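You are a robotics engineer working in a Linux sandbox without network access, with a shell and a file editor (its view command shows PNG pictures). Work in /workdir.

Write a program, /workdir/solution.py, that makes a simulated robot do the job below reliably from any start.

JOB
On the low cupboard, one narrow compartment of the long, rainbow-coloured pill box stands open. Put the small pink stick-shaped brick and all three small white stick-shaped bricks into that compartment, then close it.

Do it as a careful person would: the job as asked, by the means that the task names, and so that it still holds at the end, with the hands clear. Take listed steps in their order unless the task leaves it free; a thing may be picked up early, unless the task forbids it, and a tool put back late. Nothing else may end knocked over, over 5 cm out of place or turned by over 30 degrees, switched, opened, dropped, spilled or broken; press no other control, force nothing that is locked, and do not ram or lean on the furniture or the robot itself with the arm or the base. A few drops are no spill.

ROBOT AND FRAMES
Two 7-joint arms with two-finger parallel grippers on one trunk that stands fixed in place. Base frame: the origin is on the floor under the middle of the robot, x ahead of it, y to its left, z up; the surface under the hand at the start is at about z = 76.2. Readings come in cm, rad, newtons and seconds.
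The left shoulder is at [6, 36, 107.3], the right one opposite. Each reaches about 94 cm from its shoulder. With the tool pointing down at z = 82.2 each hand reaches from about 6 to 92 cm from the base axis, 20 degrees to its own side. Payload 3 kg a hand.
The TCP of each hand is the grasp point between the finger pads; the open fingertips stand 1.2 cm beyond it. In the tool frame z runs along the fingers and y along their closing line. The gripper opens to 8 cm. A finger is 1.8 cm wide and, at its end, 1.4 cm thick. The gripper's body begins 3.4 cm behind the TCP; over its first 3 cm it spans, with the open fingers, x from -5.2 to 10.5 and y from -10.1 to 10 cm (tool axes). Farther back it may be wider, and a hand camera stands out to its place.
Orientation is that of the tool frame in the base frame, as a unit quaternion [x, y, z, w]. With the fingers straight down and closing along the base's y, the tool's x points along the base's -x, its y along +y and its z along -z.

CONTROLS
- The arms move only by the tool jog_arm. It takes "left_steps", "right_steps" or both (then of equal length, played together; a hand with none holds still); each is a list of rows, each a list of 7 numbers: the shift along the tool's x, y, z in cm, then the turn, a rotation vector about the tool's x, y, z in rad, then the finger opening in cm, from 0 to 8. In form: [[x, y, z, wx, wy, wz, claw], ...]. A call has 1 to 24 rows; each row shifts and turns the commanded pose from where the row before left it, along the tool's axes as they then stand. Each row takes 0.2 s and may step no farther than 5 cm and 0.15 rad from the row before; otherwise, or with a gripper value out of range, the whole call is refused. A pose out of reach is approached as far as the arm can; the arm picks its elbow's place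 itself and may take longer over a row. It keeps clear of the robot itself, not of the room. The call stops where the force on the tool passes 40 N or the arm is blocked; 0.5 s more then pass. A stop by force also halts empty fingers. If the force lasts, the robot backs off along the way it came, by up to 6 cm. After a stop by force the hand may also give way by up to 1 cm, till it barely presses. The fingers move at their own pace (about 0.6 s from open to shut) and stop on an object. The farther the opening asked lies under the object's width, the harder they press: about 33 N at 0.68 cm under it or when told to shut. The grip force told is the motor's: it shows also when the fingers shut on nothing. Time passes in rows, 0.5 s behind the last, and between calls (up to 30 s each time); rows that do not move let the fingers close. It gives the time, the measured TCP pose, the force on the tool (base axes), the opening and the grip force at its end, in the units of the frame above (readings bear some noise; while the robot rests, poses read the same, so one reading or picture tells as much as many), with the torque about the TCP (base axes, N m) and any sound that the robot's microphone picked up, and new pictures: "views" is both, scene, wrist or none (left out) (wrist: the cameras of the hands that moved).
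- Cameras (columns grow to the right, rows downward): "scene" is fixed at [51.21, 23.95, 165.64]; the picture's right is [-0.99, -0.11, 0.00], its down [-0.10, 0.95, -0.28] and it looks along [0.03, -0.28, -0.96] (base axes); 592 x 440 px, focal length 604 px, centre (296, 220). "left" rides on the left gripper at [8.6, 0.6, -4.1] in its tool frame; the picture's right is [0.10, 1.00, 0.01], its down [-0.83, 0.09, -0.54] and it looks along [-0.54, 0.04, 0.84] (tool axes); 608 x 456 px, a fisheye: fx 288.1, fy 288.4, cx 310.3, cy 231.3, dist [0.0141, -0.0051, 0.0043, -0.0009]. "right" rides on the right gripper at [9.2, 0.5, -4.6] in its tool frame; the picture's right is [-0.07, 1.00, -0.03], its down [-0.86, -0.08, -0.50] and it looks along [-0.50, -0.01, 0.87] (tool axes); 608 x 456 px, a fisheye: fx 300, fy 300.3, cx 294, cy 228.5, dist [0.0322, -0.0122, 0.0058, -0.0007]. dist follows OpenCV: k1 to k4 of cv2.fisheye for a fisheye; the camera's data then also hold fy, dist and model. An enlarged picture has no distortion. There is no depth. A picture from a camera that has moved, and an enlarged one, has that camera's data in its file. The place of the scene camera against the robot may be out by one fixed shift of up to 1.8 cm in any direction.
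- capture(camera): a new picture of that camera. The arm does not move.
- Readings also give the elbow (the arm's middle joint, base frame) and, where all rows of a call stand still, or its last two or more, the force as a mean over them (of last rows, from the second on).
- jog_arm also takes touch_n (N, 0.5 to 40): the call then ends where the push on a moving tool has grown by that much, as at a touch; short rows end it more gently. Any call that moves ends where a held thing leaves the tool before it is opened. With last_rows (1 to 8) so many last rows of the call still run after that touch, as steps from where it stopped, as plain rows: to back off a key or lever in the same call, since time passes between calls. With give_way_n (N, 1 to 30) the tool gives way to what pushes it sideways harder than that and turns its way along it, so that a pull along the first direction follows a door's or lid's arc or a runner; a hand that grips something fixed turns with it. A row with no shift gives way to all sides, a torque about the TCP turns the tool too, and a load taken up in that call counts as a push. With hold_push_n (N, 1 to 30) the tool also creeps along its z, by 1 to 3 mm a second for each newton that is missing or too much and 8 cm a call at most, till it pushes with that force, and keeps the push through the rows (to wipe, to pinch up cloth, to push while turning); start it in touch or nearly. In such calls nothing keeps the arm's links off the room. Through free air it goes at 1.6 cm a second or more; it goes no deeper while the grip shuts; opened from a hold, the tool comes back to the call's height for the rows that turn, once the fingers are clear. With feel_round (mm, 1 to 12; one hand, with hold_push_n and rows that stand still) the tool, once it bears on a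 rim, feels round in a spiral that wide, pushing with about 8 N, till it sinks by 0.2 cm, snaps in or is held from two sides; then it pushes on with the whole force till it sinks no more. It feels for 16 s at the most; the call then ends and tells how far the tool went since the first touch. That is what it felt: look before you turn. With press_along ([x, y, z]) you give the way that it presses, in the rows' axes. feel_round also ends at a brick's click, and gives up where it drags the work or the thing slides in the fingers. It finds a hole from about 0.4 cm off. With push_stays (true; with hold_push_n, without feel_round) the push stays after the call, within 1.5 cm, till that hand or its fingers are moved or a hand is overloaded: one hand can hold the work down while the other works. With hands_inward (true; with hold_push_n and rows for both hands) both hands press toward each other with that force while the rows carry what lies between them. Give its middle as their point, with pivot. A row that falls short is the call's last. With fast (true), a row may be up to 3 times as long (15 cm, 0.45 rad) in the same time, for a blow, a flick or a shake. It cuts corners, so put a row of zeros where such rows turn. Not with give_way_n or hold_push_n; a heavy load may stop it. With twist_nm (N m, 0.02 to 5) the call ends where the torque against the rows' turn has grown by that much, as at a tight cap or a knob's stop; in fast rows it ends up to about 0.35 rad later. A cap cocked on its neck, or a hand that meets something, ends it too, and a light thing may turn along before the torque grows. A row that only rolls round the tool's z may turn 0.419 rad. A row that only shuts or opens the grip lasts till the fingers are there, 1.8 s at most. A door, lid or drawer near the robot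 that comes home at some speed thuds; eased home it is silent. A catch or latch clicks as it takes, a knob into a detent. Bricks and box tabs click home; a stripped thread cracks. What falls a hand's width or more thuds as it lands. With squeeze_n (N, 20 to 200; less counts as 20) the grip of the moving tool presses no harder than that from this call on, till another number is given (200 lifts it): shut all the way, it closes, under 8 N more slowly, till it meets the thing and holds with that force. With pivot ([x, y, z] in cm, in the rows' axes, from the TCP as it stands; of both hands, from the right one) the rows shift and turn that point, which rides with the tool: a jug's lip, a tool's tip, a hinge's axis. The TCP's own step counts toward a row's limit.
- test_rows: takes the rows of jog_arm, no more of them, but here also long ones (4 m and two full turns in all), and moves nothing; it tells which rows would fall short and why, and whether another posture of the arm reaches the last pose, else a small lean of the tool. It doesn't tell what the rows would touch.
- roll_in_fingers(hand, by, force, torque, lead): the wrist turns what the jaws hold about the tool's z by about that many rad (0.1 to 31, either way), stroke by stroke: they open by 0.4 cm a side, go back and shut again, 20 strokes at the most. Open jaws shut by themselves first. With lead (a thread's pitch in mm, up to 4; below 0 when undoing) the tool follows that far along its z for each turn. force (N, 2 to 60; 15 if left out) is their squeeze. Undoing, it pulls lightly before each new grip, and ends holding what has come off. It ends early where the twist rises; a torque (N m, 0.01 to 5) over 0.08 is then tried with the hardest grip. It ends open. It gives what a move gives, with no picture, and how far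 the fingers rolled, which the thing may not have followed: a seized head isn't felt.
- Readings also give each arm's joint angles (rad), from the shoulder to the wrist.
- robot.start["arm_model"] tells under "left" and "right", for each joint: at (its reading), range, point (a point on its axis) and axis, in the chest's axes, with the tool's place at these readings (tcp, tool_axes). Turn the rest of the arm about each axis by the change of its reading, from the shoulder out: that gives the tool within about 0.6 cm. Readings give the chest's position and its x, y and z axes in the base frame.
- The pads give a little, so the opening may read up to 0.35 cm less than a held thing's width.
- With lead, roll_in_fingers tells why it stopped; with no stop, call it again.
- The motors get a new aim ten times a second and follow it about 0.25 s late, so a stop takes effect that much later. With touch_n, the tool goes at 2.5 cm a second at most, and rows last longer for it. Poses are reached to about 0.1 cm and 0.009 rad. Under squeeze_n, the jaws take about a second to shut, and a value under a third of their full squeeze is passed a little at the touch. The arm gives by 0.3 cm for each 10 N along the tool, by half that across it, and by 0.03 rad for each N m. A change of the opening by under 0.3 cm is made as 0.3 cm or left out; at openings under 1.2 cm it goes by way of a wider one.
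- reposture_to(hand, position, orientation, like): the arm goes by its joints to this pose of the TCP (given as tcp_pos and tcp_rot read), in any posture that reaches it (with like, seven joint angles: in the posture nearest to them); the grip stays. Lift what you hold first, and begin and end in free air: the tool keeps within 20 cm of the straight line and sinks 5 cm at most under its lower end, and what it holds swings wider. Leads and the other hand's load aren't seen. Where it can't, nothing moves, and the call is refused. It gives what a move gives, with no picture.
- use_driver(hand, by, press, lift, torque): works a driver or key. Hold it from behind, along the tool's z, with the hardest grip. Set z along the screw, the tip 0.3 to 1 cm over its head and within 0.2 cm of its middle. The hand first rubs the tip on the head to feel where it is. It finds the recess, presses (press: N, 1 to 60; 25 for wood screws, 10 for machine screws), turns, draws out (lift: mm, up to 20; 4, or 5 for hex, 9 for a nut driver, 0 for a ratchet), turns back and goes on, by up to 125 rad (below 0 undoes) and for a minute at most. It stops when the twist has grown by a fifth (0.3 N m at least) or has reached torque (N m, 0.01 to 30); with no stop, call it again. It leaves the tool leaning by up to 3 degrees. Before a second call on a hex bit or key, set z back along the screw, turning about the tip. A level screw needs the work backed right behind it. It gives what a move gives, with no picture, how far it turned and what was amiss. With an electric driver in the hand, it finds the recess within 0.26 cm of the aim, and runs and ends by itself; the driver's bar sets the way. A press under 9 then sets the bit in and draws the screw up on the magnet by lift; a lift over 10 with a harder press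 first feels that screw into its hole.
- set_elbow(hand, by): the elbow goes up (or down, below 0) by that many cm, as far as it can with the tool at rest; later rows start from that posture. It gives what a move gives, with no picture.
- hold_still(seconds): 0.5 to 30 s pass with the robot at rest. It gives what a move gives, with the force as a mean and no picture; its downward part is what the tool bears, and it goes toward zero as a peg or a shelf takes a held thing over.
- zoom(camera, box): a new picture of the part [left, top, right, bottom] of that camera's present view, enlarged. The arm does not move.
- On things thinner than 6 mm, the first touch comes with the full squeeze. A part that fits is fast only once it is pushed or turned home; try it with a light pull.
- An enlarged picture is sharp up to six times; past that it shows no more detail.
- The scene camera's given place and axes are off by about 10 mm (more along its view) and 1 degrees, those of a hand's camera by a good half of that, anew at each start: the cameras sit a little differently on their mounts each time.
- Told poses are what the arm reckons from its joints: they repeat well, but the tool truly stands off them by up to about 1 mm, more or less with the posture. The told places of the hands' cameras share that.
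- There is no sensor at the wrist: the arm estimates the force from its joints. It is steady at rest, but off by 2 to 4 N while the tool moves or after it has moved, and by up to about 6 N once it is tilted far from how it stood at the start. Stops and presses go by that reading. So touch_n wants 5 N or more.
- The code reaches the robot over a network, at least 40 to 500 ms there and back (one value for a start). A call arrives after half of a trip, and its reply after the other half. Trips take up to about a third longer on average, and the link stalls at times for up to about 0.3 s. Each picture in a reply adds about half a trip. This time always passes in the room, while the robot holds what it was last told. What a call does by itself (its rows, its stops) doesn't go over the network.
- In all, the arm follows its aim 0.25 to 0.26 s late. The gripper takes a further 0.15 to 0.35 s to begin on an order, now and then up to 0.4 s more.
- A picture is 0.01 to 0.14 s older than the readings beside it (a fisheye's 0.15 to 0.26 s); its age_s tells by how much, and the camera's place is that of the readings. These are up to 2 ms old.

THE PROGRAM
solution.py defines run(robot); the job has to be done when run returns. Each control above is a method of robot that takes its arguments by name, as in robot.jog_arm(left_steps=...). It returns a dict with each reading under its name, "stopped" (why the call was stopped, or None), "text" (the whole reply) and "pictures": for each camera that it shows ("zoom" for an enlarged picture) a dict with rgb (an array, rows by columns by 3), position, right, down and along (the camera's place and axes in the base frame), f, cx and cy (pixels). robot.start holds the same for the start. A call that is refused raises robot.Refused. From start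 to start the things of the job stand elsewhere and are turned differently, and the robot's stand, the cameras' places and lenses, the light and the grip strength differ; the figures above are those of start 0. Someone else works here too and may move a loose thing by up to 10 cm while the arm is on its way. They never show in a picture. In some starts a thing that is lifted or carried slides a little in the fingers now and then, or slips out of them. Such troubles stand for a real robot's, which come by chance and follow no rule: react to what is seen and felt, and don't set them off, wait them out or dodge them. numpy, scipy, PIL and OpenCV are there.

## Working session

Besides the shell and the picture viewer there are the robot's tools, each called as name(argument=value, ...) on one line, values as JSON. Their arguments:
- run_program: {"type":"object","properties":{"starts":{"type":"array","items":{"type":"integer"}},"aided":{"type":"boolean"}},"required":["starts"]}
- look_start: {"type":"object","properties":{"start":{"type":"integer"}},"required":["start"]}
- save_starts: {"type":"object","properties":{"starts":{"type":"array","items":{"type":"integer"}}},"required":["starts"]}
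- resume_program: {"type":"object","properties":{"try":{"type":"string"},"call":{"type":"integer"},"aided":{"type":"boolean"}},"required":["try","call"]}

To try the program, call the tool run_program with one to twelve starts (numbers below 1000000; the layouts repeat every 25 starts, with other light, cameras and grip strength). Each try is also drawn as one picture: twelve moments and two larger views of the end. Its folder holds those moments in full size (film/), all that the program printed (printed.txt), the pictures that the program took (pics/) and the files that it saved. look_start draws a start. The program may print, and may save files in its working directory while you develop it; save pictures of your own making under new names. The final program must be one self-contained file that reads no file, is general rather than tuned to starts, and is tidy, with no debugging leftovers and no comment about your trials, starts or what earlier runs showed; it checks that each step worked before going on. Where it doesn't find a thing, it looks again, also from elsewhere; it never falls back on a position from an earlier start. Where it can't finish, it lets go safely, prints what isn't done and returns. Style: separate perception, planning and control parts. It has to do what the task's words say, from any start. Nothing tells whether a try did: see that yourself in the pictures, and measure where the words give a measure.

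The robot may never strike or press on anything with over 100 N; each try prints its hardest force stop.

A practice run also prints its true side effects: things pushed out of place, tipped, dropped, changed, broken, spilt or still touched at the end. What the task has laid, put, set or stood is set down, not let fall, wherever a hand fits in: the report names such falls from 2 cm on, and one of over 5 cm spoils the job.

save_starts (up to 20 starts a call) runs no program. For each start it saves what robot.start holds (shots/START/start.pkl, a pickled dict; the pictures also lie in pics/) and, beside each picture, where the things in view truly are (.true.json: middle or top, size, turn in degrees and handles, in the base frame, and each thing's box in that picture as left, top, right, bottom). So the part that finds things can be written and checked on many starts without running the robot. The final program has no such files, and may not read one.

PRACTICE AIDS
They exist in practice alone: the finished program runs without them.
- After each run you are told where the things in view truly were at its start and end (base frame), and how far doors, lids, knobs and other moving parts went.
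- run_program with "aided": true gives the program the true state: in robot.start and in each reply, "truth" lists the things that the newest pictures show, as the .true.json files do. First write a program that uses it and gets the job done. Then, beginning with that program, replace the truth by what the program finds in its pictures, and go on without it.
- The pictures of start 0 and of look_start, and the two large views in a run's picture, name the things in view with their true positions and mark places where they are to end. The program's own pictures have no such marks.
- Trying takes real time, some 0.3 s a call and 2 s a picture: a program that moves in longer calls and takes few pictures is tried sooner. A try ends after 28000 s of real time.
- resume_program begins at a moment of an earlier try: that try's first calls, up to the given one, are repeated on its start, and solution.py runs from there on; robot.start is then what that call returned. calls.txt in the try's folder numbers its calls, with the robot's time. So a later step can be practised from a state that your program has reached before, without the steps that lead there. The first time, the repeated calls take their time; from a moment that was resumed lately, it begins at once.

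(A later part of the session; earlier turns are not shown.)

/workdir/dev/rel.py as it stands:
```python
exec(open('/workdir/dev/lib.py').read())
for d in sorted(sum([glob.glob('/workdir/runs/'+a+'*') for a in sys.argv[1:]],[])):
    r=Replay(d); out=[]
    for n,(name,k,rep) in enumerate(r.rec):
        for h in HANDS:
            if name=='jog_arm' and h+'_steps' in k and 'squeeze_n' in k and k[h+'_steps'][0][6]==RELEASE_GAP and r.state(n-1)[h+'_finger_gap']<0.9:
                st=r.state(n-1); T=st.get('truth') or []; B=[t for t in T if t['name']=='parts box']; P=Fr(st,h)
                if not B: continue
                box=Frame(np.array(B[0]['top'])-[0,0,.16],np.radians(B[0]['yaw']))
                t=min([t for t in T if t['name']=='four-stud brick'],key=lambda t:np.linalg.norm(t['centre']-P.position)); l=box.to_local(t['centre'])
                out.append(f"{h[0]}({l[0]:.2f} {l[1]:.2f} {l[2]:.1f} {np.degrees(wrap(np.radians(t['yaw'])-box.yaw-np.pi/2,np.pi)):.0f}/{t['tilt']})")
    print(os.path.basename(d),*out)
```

run_program(starts=[125,151,177,203,229,255,281,307,333,359,385,411], aided=true)

```text
start 125: the program ran to its end; ended at 286 s after 142 calls; force stops 0; side effects: none; picture: runs/015_start125/film.png
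truly, at the start (base frame, cm): four-stud brick middle [66.4, -11.5, 76.4], turned -98.0 degrees; parts box top [57.6, 9.8, 76.3], turned -70.0 degrees; four-stud brick middle [42.7, 20.3, 76.4], turned -117.0 degrees; four-stud brick middle [75.5, 3.1, 76.4], turned 163.0 degrees; four-stud brick middle [47.7, 13.1, 76.4], turned 96.0 degrees; flip middle [60.8, 11.0, 80.2], turned to 125.0 degrees (shut 0.0, open 125.0); lid middle [51.5, -16.9, 92.9], turned -130.0 degrees; glass storage jar middle [51.5, -16.9, 84.3], turned -130.0 degrees; kitchen scale tare button middle [40.2, 36.7, 78.1], slid to -0.0 (shut 0.0, open 0.2); square brick middle [70.7, -9.6, 76.8], turned 90.0 degrees; flip middle [60.2, 2.5, 78.6], turned to -0.0 degrees (shut 0.0, open 125.0); three-stud brick middle [73.6, -9.6, 76.8], turned 85.0 degrees; four-stud brick middle [70.4, -3.8, 76.8], turned 92.0 degrees; sorting tray middle [73.1, -6.5, 77.2], turned 96.0 degrees; six-stud brick middle [72.8, -3.5, 76.8], turned 99.0 degrees; flip middle [59.3, 4.9, 78.6], turned to -0.0 degrees (shut 0.0, open 125.0)
truly, at the end (base frame, cm): four-stud brick middle [57.0, 10.5, 77.3], turned 20.0 degrees; parts box top [57.6, 9.8, 76.3], turned -70.0 degrees; four-stud brick middle [57.8, 9.1, 77.2], turned -158.0 degrees; four-stud brick middle [57.5, 9.8, 77.5], turned -161.0 degrees; four-stud brick middle [57.6, 10.0, 76.8], turned 37.0 degrees; flip middle [57.5, 9.8, 78.6], turned to -0.0 degrees (shut 0.0, open 125.0); lid middle [51.5, -16.9, 92.9], turned -130.0 degrees
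truly, parts that move: flip turns from 0 (shut) to 125 (open) degrees: 125 at the start, -0 to 125 on the way, -0 at the end; kitchen scale tare button slides from 0 (shut) to 2 (open) mm: -0 at the start, -0 to -0 on the way, -0 at the end; flip turns from 0 (shut) to 125 (open) degrees: -0 at the start, -0 to -0 on the way, -0 at the end; flip turns from 0 (shut) to 125 (open) degrees: -0 at the start, -0 to -0 on the way, -0 at the end; flip turns from 0 (shut) to 125 (open) degrees: -0 at the start, -0 to -0 on the way, -0 at the end; flip turns from 0 (shut) to 125 (open) degrees: -0 at the start, -0 to -0 on the way, -0 at the end; flip turns from 0 (shut) to 125 (open) degrees: -0 at the start, -0 to -0 on the way, -0 at the end; flip turns from 0 (shut) to 125 (open) degrees: -0 at the start, -0 to -0 on the way, -0 at the end
Looking again: a finger came down on something beside a pink brick
The four bricks are in the compartment and its lid is shut.

start 151: the program ran to its end; ended at 444 s after 192 calls; force stops 0; side effects: none; picture: runs/015_start151/film.png
truly, at the start (base frame, cm): four-stud brick middle [53.4, 14.0, 75.8], turned 152.0 degrees; parts box top [69.9, 6.7, 75.6], turned 143.0 degrees; four-stud brick middle [85.3, 3.0, 75.8], turned 77.0 degrees; four-stud brick middle [77.9, -7.0, 75.8], turned -138.0 degrees; four-stud brick middle [61.7, 4.0, 75.8], turned 142.0 degrees; flip middle [67.9, 4.0, 79.6], turned to 125.0 degrees (shut 0.0, open 125.0); lid middle [87.0, -22.6, 92.2], turned -77.0 degrees; glass storage jar middle [87.0, -22.6, 83.7], turned -77.0 degrees; wide brick middle [57.7, 33.2, 76.2], turned 155.0 degrees; square brick middle [54.6, 35.5, 76.2], turned 132.0 degrees; flip middle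 [76.2, 2.2, 77.9], turned to -0.0 degrees (shut 0.0, open 125.0); three-stud brick middle [59.3, 35.2, 76.2], turned 128.0 degrees; flip middle [63.7, 11.5, 77.9], turned to -0.0 degrees (shut 0.0, open 125.0); flip middle [74.1, 3.7, 77.9], turned to -0.0 degrees (shut 0.0, open 125.0); square brick middle [56.2, 37.2, 76.2], turned 130.0 degrees; kitchen scale middle [39.2, 24.2, 76.4], turned -47.0 degrees
truly, at the end (base frame, cm): four-stud brick middle [70.5, 6.5, 76.2], turned 53.0 degrees; parts box top [70.0, 6.7, 75.6], turned 143.0 degrees; four-stud brick middle [69.8, 6.8, 76.8], turned -126.0 degrees; four-stud brick middle [70.5, 6.4, 76.8], turned 54.0 degrees; flip middle [70.0, 6.8, 77.9], turned to -0.0 degrees (shut 0.0, open 125.0)
truly, parts that move: flip turns from 0 (shut) to 125 (open) degrees: 125 at the start, 125 to 125 on the way, 125 at the end; flip turns from 0 (shut) to 125 (open) degrees: -0 at the start, -0 to -0 on the way, -0 at the end; flip turns from 0 (shut) to 125 (open) degrees: -0 at the start, -0 to -0 on the way, -0 at the end; flip turns from 0 (shut) to 125 (open) degrees: -0 at the start, -0 to -0 on the way, -0 at the end; flip turns from 0 (shut) to 125 (open) degrees: -0 at the start, -0 to -0 on the way, -0 at the end; flip turns from 0 (shut) to 125 (open) degrees: -0 at the start, -0 to -0 on the way, -0 at the end; flip turns from 0 (shut) to 125 (open) degrees: -0 at the start, -0 to -0 on the way, -0 at the end; kitchen scale tare button slides from 0 (shut) to 2 (open) mm: -0 at the start, -0 to -0 on the way, -0 at the end
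Looking again: a pink brick is not where it was seen
Looking again: the left hand stopped short: stopped in row 10 (left hand): the held thing left the tool; the commanded pose is now the measured one
The four bricks are in the compartment and its lid is shut.

start 177: the program ran to its end; ended at 267 s after 131 calls; force stops 0; side effects: none; picture: runs/015_start177/film.png
truly, at the start (base frame, cm): four-stud brick middle [64.2, 11.3, 76.3], turned 172.0 degrees; parts box top [48.9, 2.2, 76.1], turned 85.0 degrees; four-stud brick middle [49.0, 19.3, 76.3], turned -146.0 degrees; four-stud brick middle [66.4, -23.0, 76.3], turned -162.0 degrees; four-stud brick middle [55.7, 4.9, 76.3], turned 84.0 degrees; flip middle [45.5, 2.5, 80.1], turned to 125.0 degrees (shut 0.0, open 125.0); lid middle [59.7, -34.8, 92.7], turned -106.0 degrees; glass storage jar middle [59.7, -34.8, 84.2], turned -106.0 degrees; kitchen scale tare button middle [51.5, 27.6, 77.9], slid to -0.0 (shut 0.0, open 0.2); flip middle [49.7, 10.0, 78.4], turned to -0.0 degrees (shut 0.0, open 125.0); flip middle [49.5, 7.4, 78.4], turned to -0.0 degrees (shut 0.0, open 125.0); flip middle [49.2, 4.8, 78.4], turned to -0.0 degrees (shut 0.0, open 125.0); square brick middle [73.8, -21.9, 76.7], turned 79.0 degrees; four-stud brick middle [74.7, -16.1, 76.7], turned 80.0 degrees; three-stud brick middle [76.7, -22.3, 76.7], turned 74.0 degrees; sorting tray middle [76.8, -19.3, 77.1], turned 84.0 degrees
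truly, at the end (base frame, cm): parts box top [49.0, 2.2, 76.1], turned 85.0 degrees; four-stud brick middle [49.1, 2.5, 76.7], turned 174.0 degrees; four-stud brick middle [49.5, 2.7, 77.3], turned 174.0 degrees; four-stud brick middle [49.0, 1.8, 77.3], turned -5.0 degrees; flip middle [49.1, 2.2, 78.4], turned to -0.0 degrees (shut 0.0, open 125.0); lid middle [59.7, -34.8, 92.7], turned -106.0 degrees
truly, parts that move: flip turns from 0 (shut) to 125 (open) degrees: 125 at the start, 125 to 125 on the way, 125 at the end; kitchen scale tare button slides from 0 (shut) to 2 (open) mm: -0 at the start, -0 to -0 on the way, -0 at the end; flip turns from 0 (shut) to 125 (open) degrees: -0 at the start, -0 to -0 on the way, -0 at the end; flip turns from 0 (shut) to 125 (open) degrees: -0 at the start, -0 to -0 on the way, -0 at the end; flip turns from 0 (shut) to 125 (open) degrees: -0 at the start, -0 to -0 on the way, -0 at the end; flip turns from 0 (shut) to 125 (open) degrees: -0 at the start, -0 to -0 on the way, -0 at the end; flip turns from 0 (shut) to 125 (open) degrees: -0 at the start, -0 to -0 on the way, -0 at the end; flip turns from 0 (shut) to 125 (open) degrees: 125 at the start, -0 to 125 on the way, -0 at the end
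The four bricks are in the compartment and its lid is shut.

start 203: the program ran to its end; ended at 264 s after 119 calls; force stops 0; side effects: none; picture: runs/015_start203/film.png
truly, at the start (base frame, cm): four-stud brick middle [77.6, 6.1, 75.8], turned 6.0 degrees; parts box top [62.2, 0.0, 75.7], turned 168.0 degrees; four-stud brick middle [64.7, 9.8, 75.8], turned 86.0 degrees; four-stud brick middle [54.4, -11.7, 75.8], turned -146.0 degrees; four-stud brick middle [60.9, 6.4, 75.8], turned 93.0 degrees; flip middle [61.5, -3.3, 79.6], turned to 125.0 degrees (shut 0.0, open 125.0); lid middle [67.0, -23.9, 92.2], turned -42.0 degrees; kitchen scale tare button middle [52.8, 24.1, 77.4], slid to -0.0 (shut 0.0, open 0.2); glass storage jar middle [67.0, -23.9, 83.7], turned -42.0 degrees; kitchen scale middle [61.7, 29.0, 76.4], turned -93.0 degrees; flip middle [54.6, 1.7, 77.9], turned to -0.0 degrees (shut 0.0, open 125.0); flip middle [57.2, 1.2, 77.9], turned to -0.0 degrees (shut 0.0, open 125.0); flip middle [59.7, 0.7, 77.9], turned to -0.0 degrees (shut 0.0, open 125.0); flip middle [64.8, -0.4, 77.9], turned to -0.0 degrees (shut 0.0, open 125.0); pill box middle [62.2, 0.0, 76.6], turned 168.0 degrees; flip middle [67.3, -1.0, 77.9], turned to -0.0 degrees (shut 0.0, open 125.0)
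truly, at the end (base frame, cm): four-stud brick middle [61.4, -0.1, 77.0], turned 78.0 degrees; parts box top [62.3, 0.1, 75.7], turned 168.0 degrees; four-stud brick middle [62.7, 0.0, 76.2], turned 61.0 degrees; four-stud brick middle [62.3, -0.1, 76.9], turned 82.0 degrees; flip middle [62.3, 0.2, 77.9], turned to -0.0 degrees (shut 0.0, open 125.0)
truly, parts that move: flip turns from 0 (shut) to 125 (open) degrees: 125 at the start, 125 to 125 on the way, 125 at the end; kitchen scale tare button slides from 0 (shut) to 2 (open) mm: -0 at the start, -0 to -0 on the way, -0 at the end; flip turns from 0 (shut) to 125 (open) degrees: -0 at the start, -0 to -0 on the way, -0 at the end; flip turns from 0 (shut) to 125 (open) degrees: -0 at the start, -0 to -0 on the way, -0 at the end; flip turns from 0 (shut) to 125 (open) degrees: -0 at the start, -0 to -0 on the way, -0 at the end; flip turns from 0 (shut) to 125 (open) degrees: -0 at the start, -0 to -0 on the way, -0 at the end; flip turns from 0 (shut) to 125 (open) degrees: -0 at the start, -0 to -0 on the way, -0 at the end; flip turns from 0 (shut) to 125 (open) degrees: 125 at the start, -0 to 125 on the way, -0 at the end
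The four bricks are in the compartment and its lid is shut.

start 229: the program ran to its end; ended at 226 s after 121 calls; force stops 0; side effects: none; picture: runs/015_start229/film.png
truly, at the start (base frame, cm): four-stud brick middle [48.5, -10.8, 76.7], turned -162.0 degrees; parts box top [67.9, -2.8, 76.6], turned -136.0 degrees; four-stud brick middle [70.3, 19.2, 76.7], turned -103.0 degrees; four-stud brick middle [55.6, -23.3, 76.7], turned -2.0 degrees; four-stud brick middle [65.1, 9.5, 76.7], turned 47.0 degrees; flip middle [70.3, -5.3, 80.5], turned to 125.0 degrees (shut 0.0, open 125.0); lid middle [35.7, -15.9, 93.1], turned -168.0 degrees; square brick middle [63.3, -22.8, 77.1], turned 41.0 degrees; three-stud brick middle [65.2, -24.9, 77.1], turned 37.0 degrees; six-stud brick middle [66.9, -26.4, 77.1], turned 53.0 degrees; sorting tray middle [67.1, -22.5, 77.5], turned 47.0 degrees; kitchen scale tare button middle [76.4, 28.7, 78.3], slid to -0.0 (shut 0.0, open 0.2); four-stud brick middle [67.4, -18.6, 77.1], turned 43.0 degrees; six-stud brick middle [69.2, -20.3, 77.1], turned 51.0 degrees; glass storage jar middle [35.7, -15.9, 84.6], turned -168.0 degrees; four-stud brick middle [71.2, -22.1, 77.1], turned 54.0 degrees
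truly, at the end (base frame, cm): four-stud brick middle [68.2, -2.1, 77.7], turned -43.0 degrees; parts box top [68.0, -2.8, 76.6], turned -136.0 degrees; four-stud brick middle [68.2, -2.4, 77.1], turned -47.0 degrees; four-stud brick middle [67.8, -2.9, 77.6], turned 134.0 degrees; four-stud brick middle [67.4, -3.5, 77.2], turned 134.0 degrees; flip middle [67.9, -2.7, 78.8], turned to -0.0 degrees (shut 0.0, open 125.0); lid middle [35.7, -15.9, 93.1], turned -168.0 degrees
truly, parts that move: flip turns from 0 (shut) to 125 (open) degrees: 125 at the start, -0 to 125 on the way, -0 at the end; kitchen scale tare button slides from 0 (shut) to 2 (open) mm: -0 at the start, -0 to -0 on the way, -0 at the end; flip turns from 0 (shut) to 125 (open) degrees: 125 at the start, 10.9 to 125 on the way, 10.9 at the end; flip turns from 0 (shut) to 125 (open) degrees: -0 at the start, -0 to -0 on the way, -0 at the end; flip turns from 0 (shut) to 125 (open) degrees: -0 at the start, -0 to -0 on the way, -0 at the end; flip turns from 0 (shut) to 125 (open) degrees: -0 at the start, -0 to -0 on the way, -0 at the end; flip turns from 0 (shut) to 125 (open) degrees: -0 at the start, -0 to -0 on the way, -0 at the end; flip turns from 0 (shut) to 125 (open) degrees: -0 at the start, -0 to -0 on the way, -0 at the end
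The four bricks are in the compartment and its lid is shut.

start 255: the program ran to its end; ended at 203 s after 116 calls; force stops 0; side effects: none; picture: runs/015_start255/film.png
truly, at the start (base frame, cm): four-stud brick middle [61.0, -18.1, 75.3], turned -44.0 degrees; parts box top [58.5, 1.8, 75.2], turned 77.0 degrees; four-stud brick middle [53.1, -9.3, 75.3], turned -156.0 degrees; four-stud brick middle [67.3, -5.2, 75.3], turned -107.0 degrees; four-stud brick middle [62.3, -7.5, 75.3], turned 133.0 degrees; flip middle [55.2, 2.6, 79.1], turned to 125.0 degrees (shut 0.0, open 125.0); flip middle [60.4, 9.4, 77.4], turned to -0.0 degrees (shut 0.0, open 125.0); flip middle [59.8, 6.8, 77.4], turned to -0.0 degrees (shut 0.0, open 125.0); wide brick middle [62.6, 21.9, 75.7], turned 147.0 degrees; square brick middle [59.9, 24.7, 75.7], turned 123.0 degrees; flip middle [59.2, 4.3, 77.4], turned to -0.0 degrees (shut 0.0, open 125.0); three-stud brick middle [64.5, 23.7, 75.7], turned 119.0 degrees; square brick middle [61.8, 26.1, 75.7], turned 121.0 degrees; lid middle [90.2, -28.5, 91.7], turned -48.0 degrees; sorting tray middle [61.8, 26.3, 76.1], turned 133.0 degrees; wide brick middle [57.2, 27.4, 75.7], turned 126.0 degrees
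truly, at the end (base frame, cm): four-stud brick middle [59.0, 2.4, 76.3], turned -23.0 degrees; parts box top [58.6, 1.8, 75.2], turned 77.0 degrees; four-stud brick middle [58.6, 0.9, 76.3], turned 167.0 degrees; four-stud brick middle [58.5, 1.2, 75.7], turned -13.0 degrees; four-stud brick middle [58.9, 2.1, 75.7], turned 166.0 degrees; flip middle [58.7, 1.7, 77.4], turned to -0.0 degrees (shut 0.0, open 125.0)
truly, parts that move: flip turns from 0 (shut) to 125 (open) degrees: 125 at the start, 11.4 to 125 on the way, 11.4 at the end; flip turns from 0 (shut) to 125 (open) degrees: -0 at the start, -0 to -0 on the way, -0 at the end; flip turns from 0 (shut) to 125 (open) degrees: -0 at the start, -0 to -0 on the way, -0 at the end; flip turns from 0 (shut) to 125 (open) degrees: -0 at the start, -0 to -0 on the way, -0 at the end; flip turns from 0 (shut) to 125 (open) degrees: -0 at the start, -0 to -0 on the way, -0 at the end; flip turns from 0 (shut) to 125 (open) degrees: -0 at the start, -0 to -0 on the way, -0 at the end; flip turns from 0 (shut) to 125 (open) degrees: -0 at the start, -0 to -0 on the way, -0 at the end; kitchen scale tare button slides from 0 (shut) to 2 (open) mm: -0 at the start, -0 to -0 on the way, -0 at the end
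The four bricks are in the compartment and its lid is shut.

start 281: the program ran to its end; ended at 234 s after 118 calls; force stops 0; side effects: none; picture: runs/015_start281/film.png
truly, at the start (base frame, cm): four-stud brick middle [41.8, -2.6, 75.5], turned -166.0 degrees; parts box top [74.4, 2.3, 75.3], turned 31.0 degrees; four-stud brick middle [66.1, 4.9, 75.5], turned 34.0 degrees; four-stud brick middle [61.4, -1.4, 75.5], turned 67.0 degrees; four-stud brick middle [66.5, 10.4, 75.5], turned 45.0 degrees; flip middle [72.6, 5.2, 79.3], turned to 125.0 degrees (shut 0.0, open 125.0); lid middle [45.0, -19.0, 91.9], turned -150.0 degrees; glass storage jar middle [45.0, -19.0, 83.4], turned -150.0 degrees; kitchen scale tare button middle [81.7, 31.8, 77.1], slid to -0.0 (shut 0.0, open 0.2); square brick middle [63.3, -21.8, 75.9], turned 39.0 degrees; three-stud brick middle [65.1, -24.0, 75.9], turned 34.0 degrees; four-stud brick middle [67.6, -17.9, 75.9], turned 41.0 degrees; sorting tray middle [67.2, -21.7, 76.3], turned 45.0 degrees; six-stud brick middle [69.3, -19.5, 75.9], turned 48.0 degrees; six-stud brick middle [66.8, -25.6, 75.9], turned 50.0 degrees; flip middle [67.7, -1.8, 77.6], turned to -0.0 degrees (shut 0.0, open 125.0)
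truly, at the end (base frame, cm): four-stud brick middle [74.0, 2.2, 76.5], turned 126.0 degrees; parts box top [74.5, 2.3, 75.3], turned 31.0 degrees; four-stud brick middle [75.1, 2.6, 75.9], turned -58.0 degrees; four-stud brick middle [74.9, 2.3, 76.5], turned -62.0 degrees; flip middle [74.5, 2.2, 77.6], turned to -0.0 degrees (shut 0.0, open 125.0); lid middle [45.0, -19.0, 91.9], turned -150.0 degrees
truly, parts that move: flip turns from 0 (shut) to 125 (open) degrees: 125 at the start, 125 to 125 on the way, 125 at the end; kitchen scale tare button slides from 0 (shut) to 2 (open) mm: -0 at the start, -0 to -0 on the way, -0 at the end; flip turns from 0 (shut) to 125 (open) degrees: -0 at the start, -0 to -0 on the way, -0 at the end; flip turns from 0 (shut) to 125 (open) degrees: 125 at the start, -0 to 125 on the way, -0 at the end; flip turns from 0 (shut) to 125 (open) degrees: -0 at the start, -0 to -0 on the way, -0 at the end; flip turns from 0 (shut) to 125 (open) degrees: -0 at the start, -0 to -0 on the way, -0 at the end; flip turns from 0 (shut) to 125 (open) degrees: -0 at the start, -0 to -0 on the way, -0 at the end; flip turns from 0 (shut) to 125 (open) degrees: -0 at the start, -0 to -0 on the way, -0 at the end
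The four bricks are in the compartment and its lid is shut.

start 307: the program ran to its end; ended at 249 s after 124 calls; force stops 0; side effects: none; picture: runs/015_start307/film.png
truly, at the start (base frame, cm): four-stud brick middle [70.2, 8.8, 76.0], turned 162.0 degrees; parts box top [68.7, 1.0, 75.8], turned 124.0 degrees; four-stud brick middle [58.4, 5.7, 76.0], turned 135.0 degrees; four-stud brick middle [71.4, -12.5, 76.0], turned -162.0 degrees; four-stud brick middle [58.0, 1.4, 76.0], turned 135.0 degrees; flip middle [65.9, -0.9, 79.8], turned to 125.0 degrees (shut 0.0, open 125.0); flip middle [64.4, 7.5, 78.1], turned to -0.0 degrees (shut 0.0, open 125.0); closed brick ring middle [66.5, 21.0, 76.0], turned -2.0 degrees; flip middle [65.9, 5.4, 78.1], turned to -0.0 degrees (shut 0.0, open 125.0); wide brick middle [57.2, 30.8, 76.4], turned 149.0 degrees; three-stud brick middle [59.0, 32.6, 76.4], turned 121.0 degrees; lid middle [90.1, -19.3, 92.4], turned -40.0 degrees; wide brick middle [60.6, 34.3, 76.4], turned 142.0 degrees; flip middle [67.3, 3.2, 78.1], turned to -0.0 degrees (shut 0.0, open 125.0); square brick middle [54.4, 33.5, 76.4], turned 125.0 degrees; square brick middle [56.2, 34.9, 76.4], turned 124.0 degrees
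truly, at the end (base frame, cm): four-stud brick middle [68.8, 1.1, 76.8], turned -143.0 degrees; parts box top [68.8, 1.1, 75.8], turned 124.0 degrees; four-stud brick middle [69.4, 0.5, 77.1], turned -145.0 degrees; flip middle [68.9, 1.1, 78.1], turned to -0.0 degrees (shut 0.0, open 125.0)
truly, parts that move: flip turns from 0 (shut) to 125 (open) degrees: 125 at the start, 125 to 125 on the way, 125 at the end; flip turns from 0 (shut) to 125 (open) degrees: -0 at the start, -0 to -0 on the way, -0 at the end; flip turns from 0 (shut) to 125 (open) degrees: -0 at the start, -0 to -0 on the way, -0 at the end; flip turns from 0 (shut) to 125 (open) degrees: -0 at the start, -0 to -0 on the way, -0 at the end; flip turns from 0 (shut) to 125 (open) degrees: -0 at the start, -0 to -0 on the way, -0 at the end; flip turns from 0 (shut) to 125 (open) degrees: 125 at the start, -0 to 125 on the way, -0 at the end; kitchen scale tare button slides from 0 (shut) to 2 (open) mm: -0 at the start, -0 to -0 on the way, -0 at the end; flip turns from 0 (shut) to 125 (open) degrees: -0 at the start, -0 to -0 on the way, -0 at the end
The four bricks are in the compartment and its lid is shut.

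start 333: the program ran to its end; ended at 291 s after 161 calls; force stops 0; side effects: none; picture: runs/015_start333/film.png
truly, at the start (base frame, cm): four-stud brick middle [44.8, -3.8, 76.6], turned 9.0 degrees; parts box top [47.7, -16.5, 76.5], turned 177.0 degrees; four-stud brick middle [50.6, 14.8, 76.6], turned -43.0 degrees; four-stud brick middle [72.3, -10.0, 76.6], turned 13.0 degrees; four-stud brick middle [44.9, 2.0, 76.6], turned 93.0 degrees; flip middle [47.6, -19.9, 80.4], turned to 125.0 degrees (shut 0.0, open 125.0); lid middle [50.2, -37.9, 93.0], turned -107.0 degrees; glass storage jar middle [50.2, -37.9, 84.5], turned -107.0 degrees; flip middle [55.5, -16.8, 78.7], turned to -0.0 degrees (shut 0.0, open 125.0); square brick middle [66.8, -21.8, 77.0], turned 87.0 degrees; flip middle [52.9, -16.7, 78.7], turned to -0.0 degrees (shut 0.0, open 125.0); flip middle [50.3, -16.5, 78.7], turned to -0.0 degrees (shut 0.0, open 125.0); three-stud brick middle [69.7, -21.9, 77.0], turned 83.0 degrees; wide brick middle [64.2, 24.2, 77.0], turned 107.0 degrees; closed brick ring middle [68.7, 14.3, 76.6], turned -79.0 degrees; three-stud brick middle [66.7, 24.4, 77.0], turned 79.0 degrees
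truly, at the end (base frame, cm): four-stud brick middle [48.4, -16.9, 77.6], turned 88.0 degrees; parts box top [47.8, -16.5, 76.5], turned 177.0 degrees; four-stud brick middle [48.4, -16.5, 77.0], turned -96.0 degrees; four-stud brick middle [47.4, -16.6, 77.7], turned -85.0 degrees; four-stud brick middle [47.4, -16.2, 77.1], turned 69.0 degrees; flip middle [47.8, -16.4, 78.7], turned to -0.0 degrees (shut 0.0, open 125.0); lid middle [50.2, -37.9, 93.0], turned -107.0 degrees; glass storage jar middle [50.2, -37.9, 84.5], turned -107.0 degrees
truly, parts that move: flip turns from 0 (shut) to 125 (open) degrees: 125 at the start, -0 to 125 on the way, -0 at the end; flip turns from 0 (shut) to 125 (open) degrees: -0 at the start, -0 to -0 on the way, -0 at the end; flip turns from 0 (shut) to 125 (open) degrees: -0 at the start, -0 to -0 on the way, -0 at the end; flip turns from 0 (shut) to 125 (open) degrees: -0 at the start, -0 to -0 on the way, -0 at the end; flip turns from 0 (shut) to 125 (open) degrees: -0 at the start, -0 to -0 on the way, -0 at the end; flip turns from 0 (shut) to 125 (open) degrees: -0 at the start, -0 to -0 on the way, -0 at the end; flip turns from 0 (shut) to 125 (open) degrees: 125 at the start, -0 to 125 on the way, -0 at the end; kitchen scale tare button slides from 0 (shut) to 2 (open) mm: -0 at the start, -0 to -0 on the way, -0 at the end
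Looking again: a finger came down on something beside a white brick
Looking again: a finger came down on something beside a white brick
The four bricks are in the compartment and its lid is shut.

start 359: the program ran to its end; ended at 288 s after 126 calls; force stops 0; side effects: none; picture: runs/015_start359/film.png
truly, at the start (base frame, cm): four-stud brick middle [65.5, -20.9, 76.2], turned 103.0 degrees; parts box top [60.2, 13.9, 76.1], turned -85.0 degrees; four-stud brick middle [40.6, 17.6, 76.2], turned 105.0 degrees; four-stud brick middle [56.4, 4.4, 76.2], turned -104.0 degrees; four-stud brick middle [48.6, 10.0, 76.2], turned 92.0 degrees; flip middle [63.6, 14.2, 80.0], turned to 125.0 degrees (shut 0.0, open 125.0); lid middle [53.6, -23.8, 92.6], turned -81.0 degrees; glass storage jar middle [53.6, -23.8, 84.1], turned -81.0 degrees; flip middle [59.4, 21.7, 78.3], turned to -0.0 degrees (shut 0.0, open 125.0); flip middle [59.7, 19.1, 78.3], turned to -0.0 degrees (shut 0.0, open 125.0); wide brick middle [68.1, 32.1, 76.6], turned 106.0 degrees; square brick middle [67.8, 35.9, 76.6], turned 82.0 degrees; flip middle [59.9, 16.5, 78.3], turned to -0.0 degrees (shut 0.0, open 125.0); three-stud brick middle [70.6, 32.2, 76.6], turned 78.0 degrees; square brick middle [70.2, 35.8, 76.6], turned 81.0 degrees; sorting tray middle [70.3, 35.9, 77.0], turned 92.0 degrees
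truly, at the end (base frame, cm): four-stud brick middle [60.1, 13.7, 77.0], turned 5.0 degrees; parts box top [60.3, 13.9, 76.1], turned -85.0 degrees; four-stud brick middle [60.2, 13.1, 76.6], turned -176.0 degrees; four-stud brick middle [60.1, 14.7, 77.2], turned -174.0 degrees; four-stud brick middle [60.0, 14.4, 76.6], turned -175.0 degrees; flip middle [60.2, 13.9, 78.3], turned to -0.0 degrees (shut 0.0, open 125.0); lid middle [53.6, -23.8, 92.6], turned -81.0 degrees
truly, parts that move: flip turns from 0 (shut) to 125 (open) degrees: 125 at the start, -0 to 125 on the way, -0 at the end; flip turns from 0 (shut) to 125 (open) degrees: -0 at the start, -0 to -0 on the way, -0 at the end; flip turns from 0 (shut) to 125 (open) degrees: -0 at the start, -0 to -0 on the way, -0 at the end; flip turns from 0 (shut) to 125 (open) degrees: -0 at the start, -0 to -0 on the way, -0 at the end; flip turns from 0 (shut) to 125 (open) degrees: -0 at the start, -0 to -0 on the way, -0 at the end; flip turns from 0 (shut) to 125 (open) degrees: -0 at the start, -0 to -0 on the way, -0 at the end; kitchen scale tare button slides from 0 (shut) to 2 (open) mm: -0 at the start, -0 to -0 on the way, -0 at the end; flip turns from 0 (shut) to 125 (open) degrees: -0 at the start, -0 to -0 on the way, -0 at the end
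The four bricks are in the compartment and its lid is shut.

start 385: the program ran to its end; ended at 270 s after 132 calls; force stops 0; side effects: none; picture: runs/015_start385/film.png
truly, at the start (base frame, cm): four-stud brick middle [68.0, -26.0, 77.2], turned -40.0 degrees; parts box top [56.5, 8.0, 77.0], turned 58.0 degrees; four-stud brick middle [65.6, 24.9, 77.2], turned 149.0 degrees; four-stud brick middle [39.6, -20.1, 77.2], turned -76.0 degrees; four-stud brick middle [46.8, 9.6, 77.2], turned 92.0 degrees; flip middle [53.6, 9.8, 81.0], turned to 125.0 degrees (shut 0.0, open 125.0); lid middle [53.2, -25.6, 93.6], turned -105.0 degrees; glass storage jar middle [53.2, -25.6, 85.1], turned -105.0 degrees; flip middle [60.7, 14.5, 79.3], turned to -0.0 degrees (shut 0.0, open 125.0); flip middle [59.3, 12.3, 79.3], turned to -0.0 degrees (shut 0.0, open 125.0); flip middle [57.9, 10.1, 79.3], turned to -0.0 degrees (shut 0.0, open 125.0); wide brick middle [66.3, 31.6, 77.6], turned 106.0 degrees; flip middle [55.2, 5.7, 79.3], turned to -0.0 degrees (shut 0.0, open 125.0); pill box middle [56.5, 8.0, 78.0], turned 58.0 degrees; three-stud brick middle [68.9, 31.8, 77.6], turned 78.0 degrees; closed brick ring middle [70.1, 17.9, 77.2], turned -116.0 degrees
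truly, at the end (base frame, cm): four-stud brick middle [56.3, 7.9, 78.0], turned -30.0 degrees; parts box top [56.5, 8.0, 77.0], turned 58.0 degrees; four-stud brick middle [56.2, 7.1, 77.6], turned -32.0 degrees; four-stud brick middle [56.8, 8.4, 77.6], turned -28.0 degrees; four-stud brick middle [57.1, 8.6, 78.2], turned 148.0 degrees; flip middle [56.6, 7.9, 79.3], turned to -0.0 degrees (shut 0.0, open 125.0); lid middle [53.2, -25.6, 93.6], turned -105.0 degrees
truly, parts that move: flip turns from 0 (shut) to 125 (open) degrees: 125 at the start, -0 to 125 on the way, -0 at the end; flip turns from 0 (shut) to 125 (open) degrees: -0 at the start, -0 to -0 on the way, -0 at the end; flip turns from 0 (shut) to 125 (open) degrees: -0 at the start, -0 to -0 on the way, -0 at the end; flip turns from 0 (shut) to 125 (open) degrees: -0 at the start, -0 to -0 on the way, -0 at the end; flip turns from 0 (shut) to 125 (open) degrees: -0 at the start, -0 to -0 on the way, -0 at the end; flip turns from 0 (shut) to 125 (open) degrees: -0 at the start, -0 to -0 on the way, -0 at the end; flip turns from 0 (shut) to 125 (open) degrees: -0 at the start, -0 to -0 on the way, -0 at the end; flip turns from 0 (shut) to 125 (open) degrees: -0 at the start, -0 to -0 on the way, -0 at the end
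The four bricks are in the compartment and its lid is shut.

start 411: the program ran to its end; ended at 267 s after 140 calls; force stops 0; side effects: none; picture: runs/015_start411/film.png
truly, at the start (base frame, cm): four-stud brick middle [67.0, -24.1, 76.9], turned -163.0 degrees; parts box top [71.6, -5.6, 76.8], turned -25.0 degrees; four-stud brick middle [60.6, 2.4, 76.9], turned -156.0 degrees; four-stud brick middle [81.8, -19.7, 76.9], turned -56.0 degrees; four-stud brick middle [61.1, -8.5, 76.9], turned 129.0 degrees; flip middle [73.0, -2.5, 80.7], turned to 125.0 degrees (shut 0.0, open 125.0); lid middle [84.2, -29.6, 93.3], turned -40.0 degrees; wide brick middle [63.8, 20.8, 77.3], turned 142.0 degrees; square brick middle [61.4, 23.8, 77.3], turned 119.0 degrees; three-stud brick middle [65.8, 22.4, 77.3], turned 115.0 degrees; square brick middle [63.3, 25.0, 77.3], turned 117.0 degrees; wide brick middle [58.9, 26.7, 77.3], turned 121.0 degrees; kitchen scale middle [47.9, 7.7, 77.5], turned -40.0 degrees; sorting tray middle [63.4, 25.2, 77.7], turned 129.0 degrees; glass storage jar middle [84.2, -29.6, 84.8], turned -40.0 degrees; wide brick middle [67.6, 23.9, 77.3], turned 135.0 degrees
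truly, at the end (base frame, cm): four-stud brick middle [71.0, -5.5, 77.3], turned -114.0 degrees; parts box top [71.6, -5.7, 76.8], turned -25.0 degrees; four-stud brick middle [72.2, -6.0, 77.3], turned -114.0 degrees; four-stud brick middle [71.9, -6.1, 77.9], turned 64.0 degrees; four-stud brick middle [70.8, -5.4, 77.9], turned 64.0 degrees; flip middle [71.6, -5.8, 79.0], turned to -0.0 degrees (shut 0.0, open 125.0)
truly, parts that move: flip turns from 0 (shut) to 125 (open) degrees: 125 at the start, -0 to 125 on the way, -0 at the end; flip turns from 0 (shut) to 125 (open) degrees: 125 at the start, 125 to 125 on the way, 125 at the end; flip turns from 0 (shut) to 125 (open) degrees: -0 at the start, -0 to -0 on the way, -0 at the end; flip turns from 0 (shut) to 125 (open) degrees: -0 at the start, -0 to -0 on the way, -0 at the end; flip turns from 0 (shut) to 125 (open) degrees: -0 at the start, -0 to -0 on the way, -0 at the end; flip turns from 0 (shut) to 125 (open) degrees: -0 at the start, -0 to -0 on the way, -0 at the end; flip turns from 0 (shut) to 125 (open) degrees: -0 at the start, -0 to -0 on the way, -0 at the end; kitchen scale tare button slides from 0 (shut) to 2 (open) mm: -0 at the start, -0 to -0 on the way, -0 at the end
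Looking again: the right hand stopped short: stopped in row 10 (right hand): the held thing left the tool; the commanded pose is now the measured one
The four bricks are in the compartment and its lid is shut.
```

```bash
cd /workdir && ls && ls src dev && wc -l src/*.py && ls -d tries/* runs/* 2>/dev/null | tail -30
```

```text
dev
pics
runs
shots
solution.py
src
start0
tmp
dev:
base.py
boxfalse.py
boxh.py
boxmove.py
boxov.py
boxset.py
boxtest.py
boxtune.py
brickset.py
bricktest.py
build.py
droptest.py
ed.py
fing.py
hardset.py
hardtest.py
hooks.py
iktest.py
kin.py
lib.py
mont.py
ortho0.py
ov.py
raisedtest.py
rel.py
scantest.py
scenes.py
show.py
t.py
t10.py
t11.py
t12.py
t13.py
t14.py
t15.py
t16.py
t2.py
t3.py
t4.py
t5.py
t6.py
t7.py
t8.py
t9.py
t_cal.py
touch.py
wrap.py

src:
00_head.py
01_pose.py
10_view.py
11_edges.py
12_things.py
13_bricks.py
20_arm.py
21_scene.py
22_plan.py
30_arms.py
31_survey.py
40_job.py
90_run.py
   85 src/00_head.py
   40 src/01_pose.py
   80 src/10_view.py
   89 src/11_edges.py
  210 src/12_things.py
  115 src/13_bricks.py
  103 src/20_arm.py
   90 src/21_scene.py
  333 src/22_plan.py
  165 src/30_arms.py
  126 src/31_survey.py
  363 src/40_job.py
    4 src/90_run.py
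 1803 total
runs/011_start19
runs/011_start8
runs/011_start9
runs/012_start0
runs/012_start10
runs/012_start12
runs/012_start15
runs/012_start16
runs/012_start18
runs/012_start3
runs/012_start4
runs/012_start6
runs/013_start11
runs/013_start13
runs/013_start2
runs/014_start14
runs/014_start5
runs/014_start7
runs/015_start125
runs/015_start151
runs/015_start177
runs/015_start203
runs/015_start229
runs/015_start255
runs/015_start281
runs/015_start307
runs/015_start333
runs/015_start359
runs/015_start385
runs/015_start411
```

```bash
cd /workdir && python dev/rel.py 015 2>&1 | cut -c1-200 | head -120
```

```text
015_start125 r(-0.54 -0.02 2.8 0/0) r(0.60 -0.11 2.8 0/0) l(-0.67 -0.08 2.9 0/0) l(0.50 -0.08 2.9 0/2)
015_start151 l(-0.52 -0.14 2.9 1/0) l(0.46 -0.28 2.8 0/0) r(-0.56 0.08 2.8 0/0) l(0.42 -0.06 2.9 0/0)
015_start177 l(-0.59 -0.15 2.9 0/0) l(0.62 -0.15 2.9 0/0) l(-0.50 -0.04 2.9 0/0) r(0.43 -0.36 2.9 0/0)
015_start203 l(-0.51 -0.01 2.9 0/0) l(0.65 -0.17 2.8 0/0) l(-0.49 -0.10 2.8 0/0) l(0.55 0.32 2.8 0/1)
015_start229 l(-0.49 -0.36 2.9 0/0) l(0.57 -0.13 2.9 -1/0) l(-0.49 -0.22 2.7 0/0) l(0.50 -0.20 2.8 -1/0)
015_start255 r(-0.61 -0.45 2.8 0/0) r(0.46 -0.20 2.9 -0/0) r(-0.64 -0.35 2.9 -0/0) r(0.46 -0.20 2.8 -1/0)
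015_start281 r(-0.58 0.00 2.8 0/0) r(0.62 -0.14 2.9 0/0) r(-0.50 -0.05 2.9 0/0) r(0.62 -0.14 2.9 0/0)
015_start307 r(-0.47 0.20 2.9 0/0) r(0.67 -0.09 2.9 0/0) r(-0.56 -0.11 2.9 0/0) r(0.53 -0.11 2.9 0/0)
015_start333 l(-0.69 -0.14 2.8 0/0) l(0.42 -0.28 2.9 0/0) l(-0.62 0.37 2.8 0/0) l(0.40 0.02 2.6 1/1)
015_start359 l(-0.52 -0.16 2.8 0/0) l(0.61 0.05 2.8 0/0) l(-0.51 -0.06 2.8 0/0) r(0.50 -0.04 2.7 0/0)
015_start385 l(-0.58 -0.01 2.9 0/0) l(0.50 -0.04 2.9 0/0) r(-0.55 0.13 2.9 0/0) r(0.60 -0.21 2.9 0/1)
015_start411 r(-0.50 -0.12 2.8 0/0) r(0.67 -0.02 2.7 0/0) r(-0.50 -0.12 2.8 0/0) r(0.66 -0.24 2.7 0/0)
```

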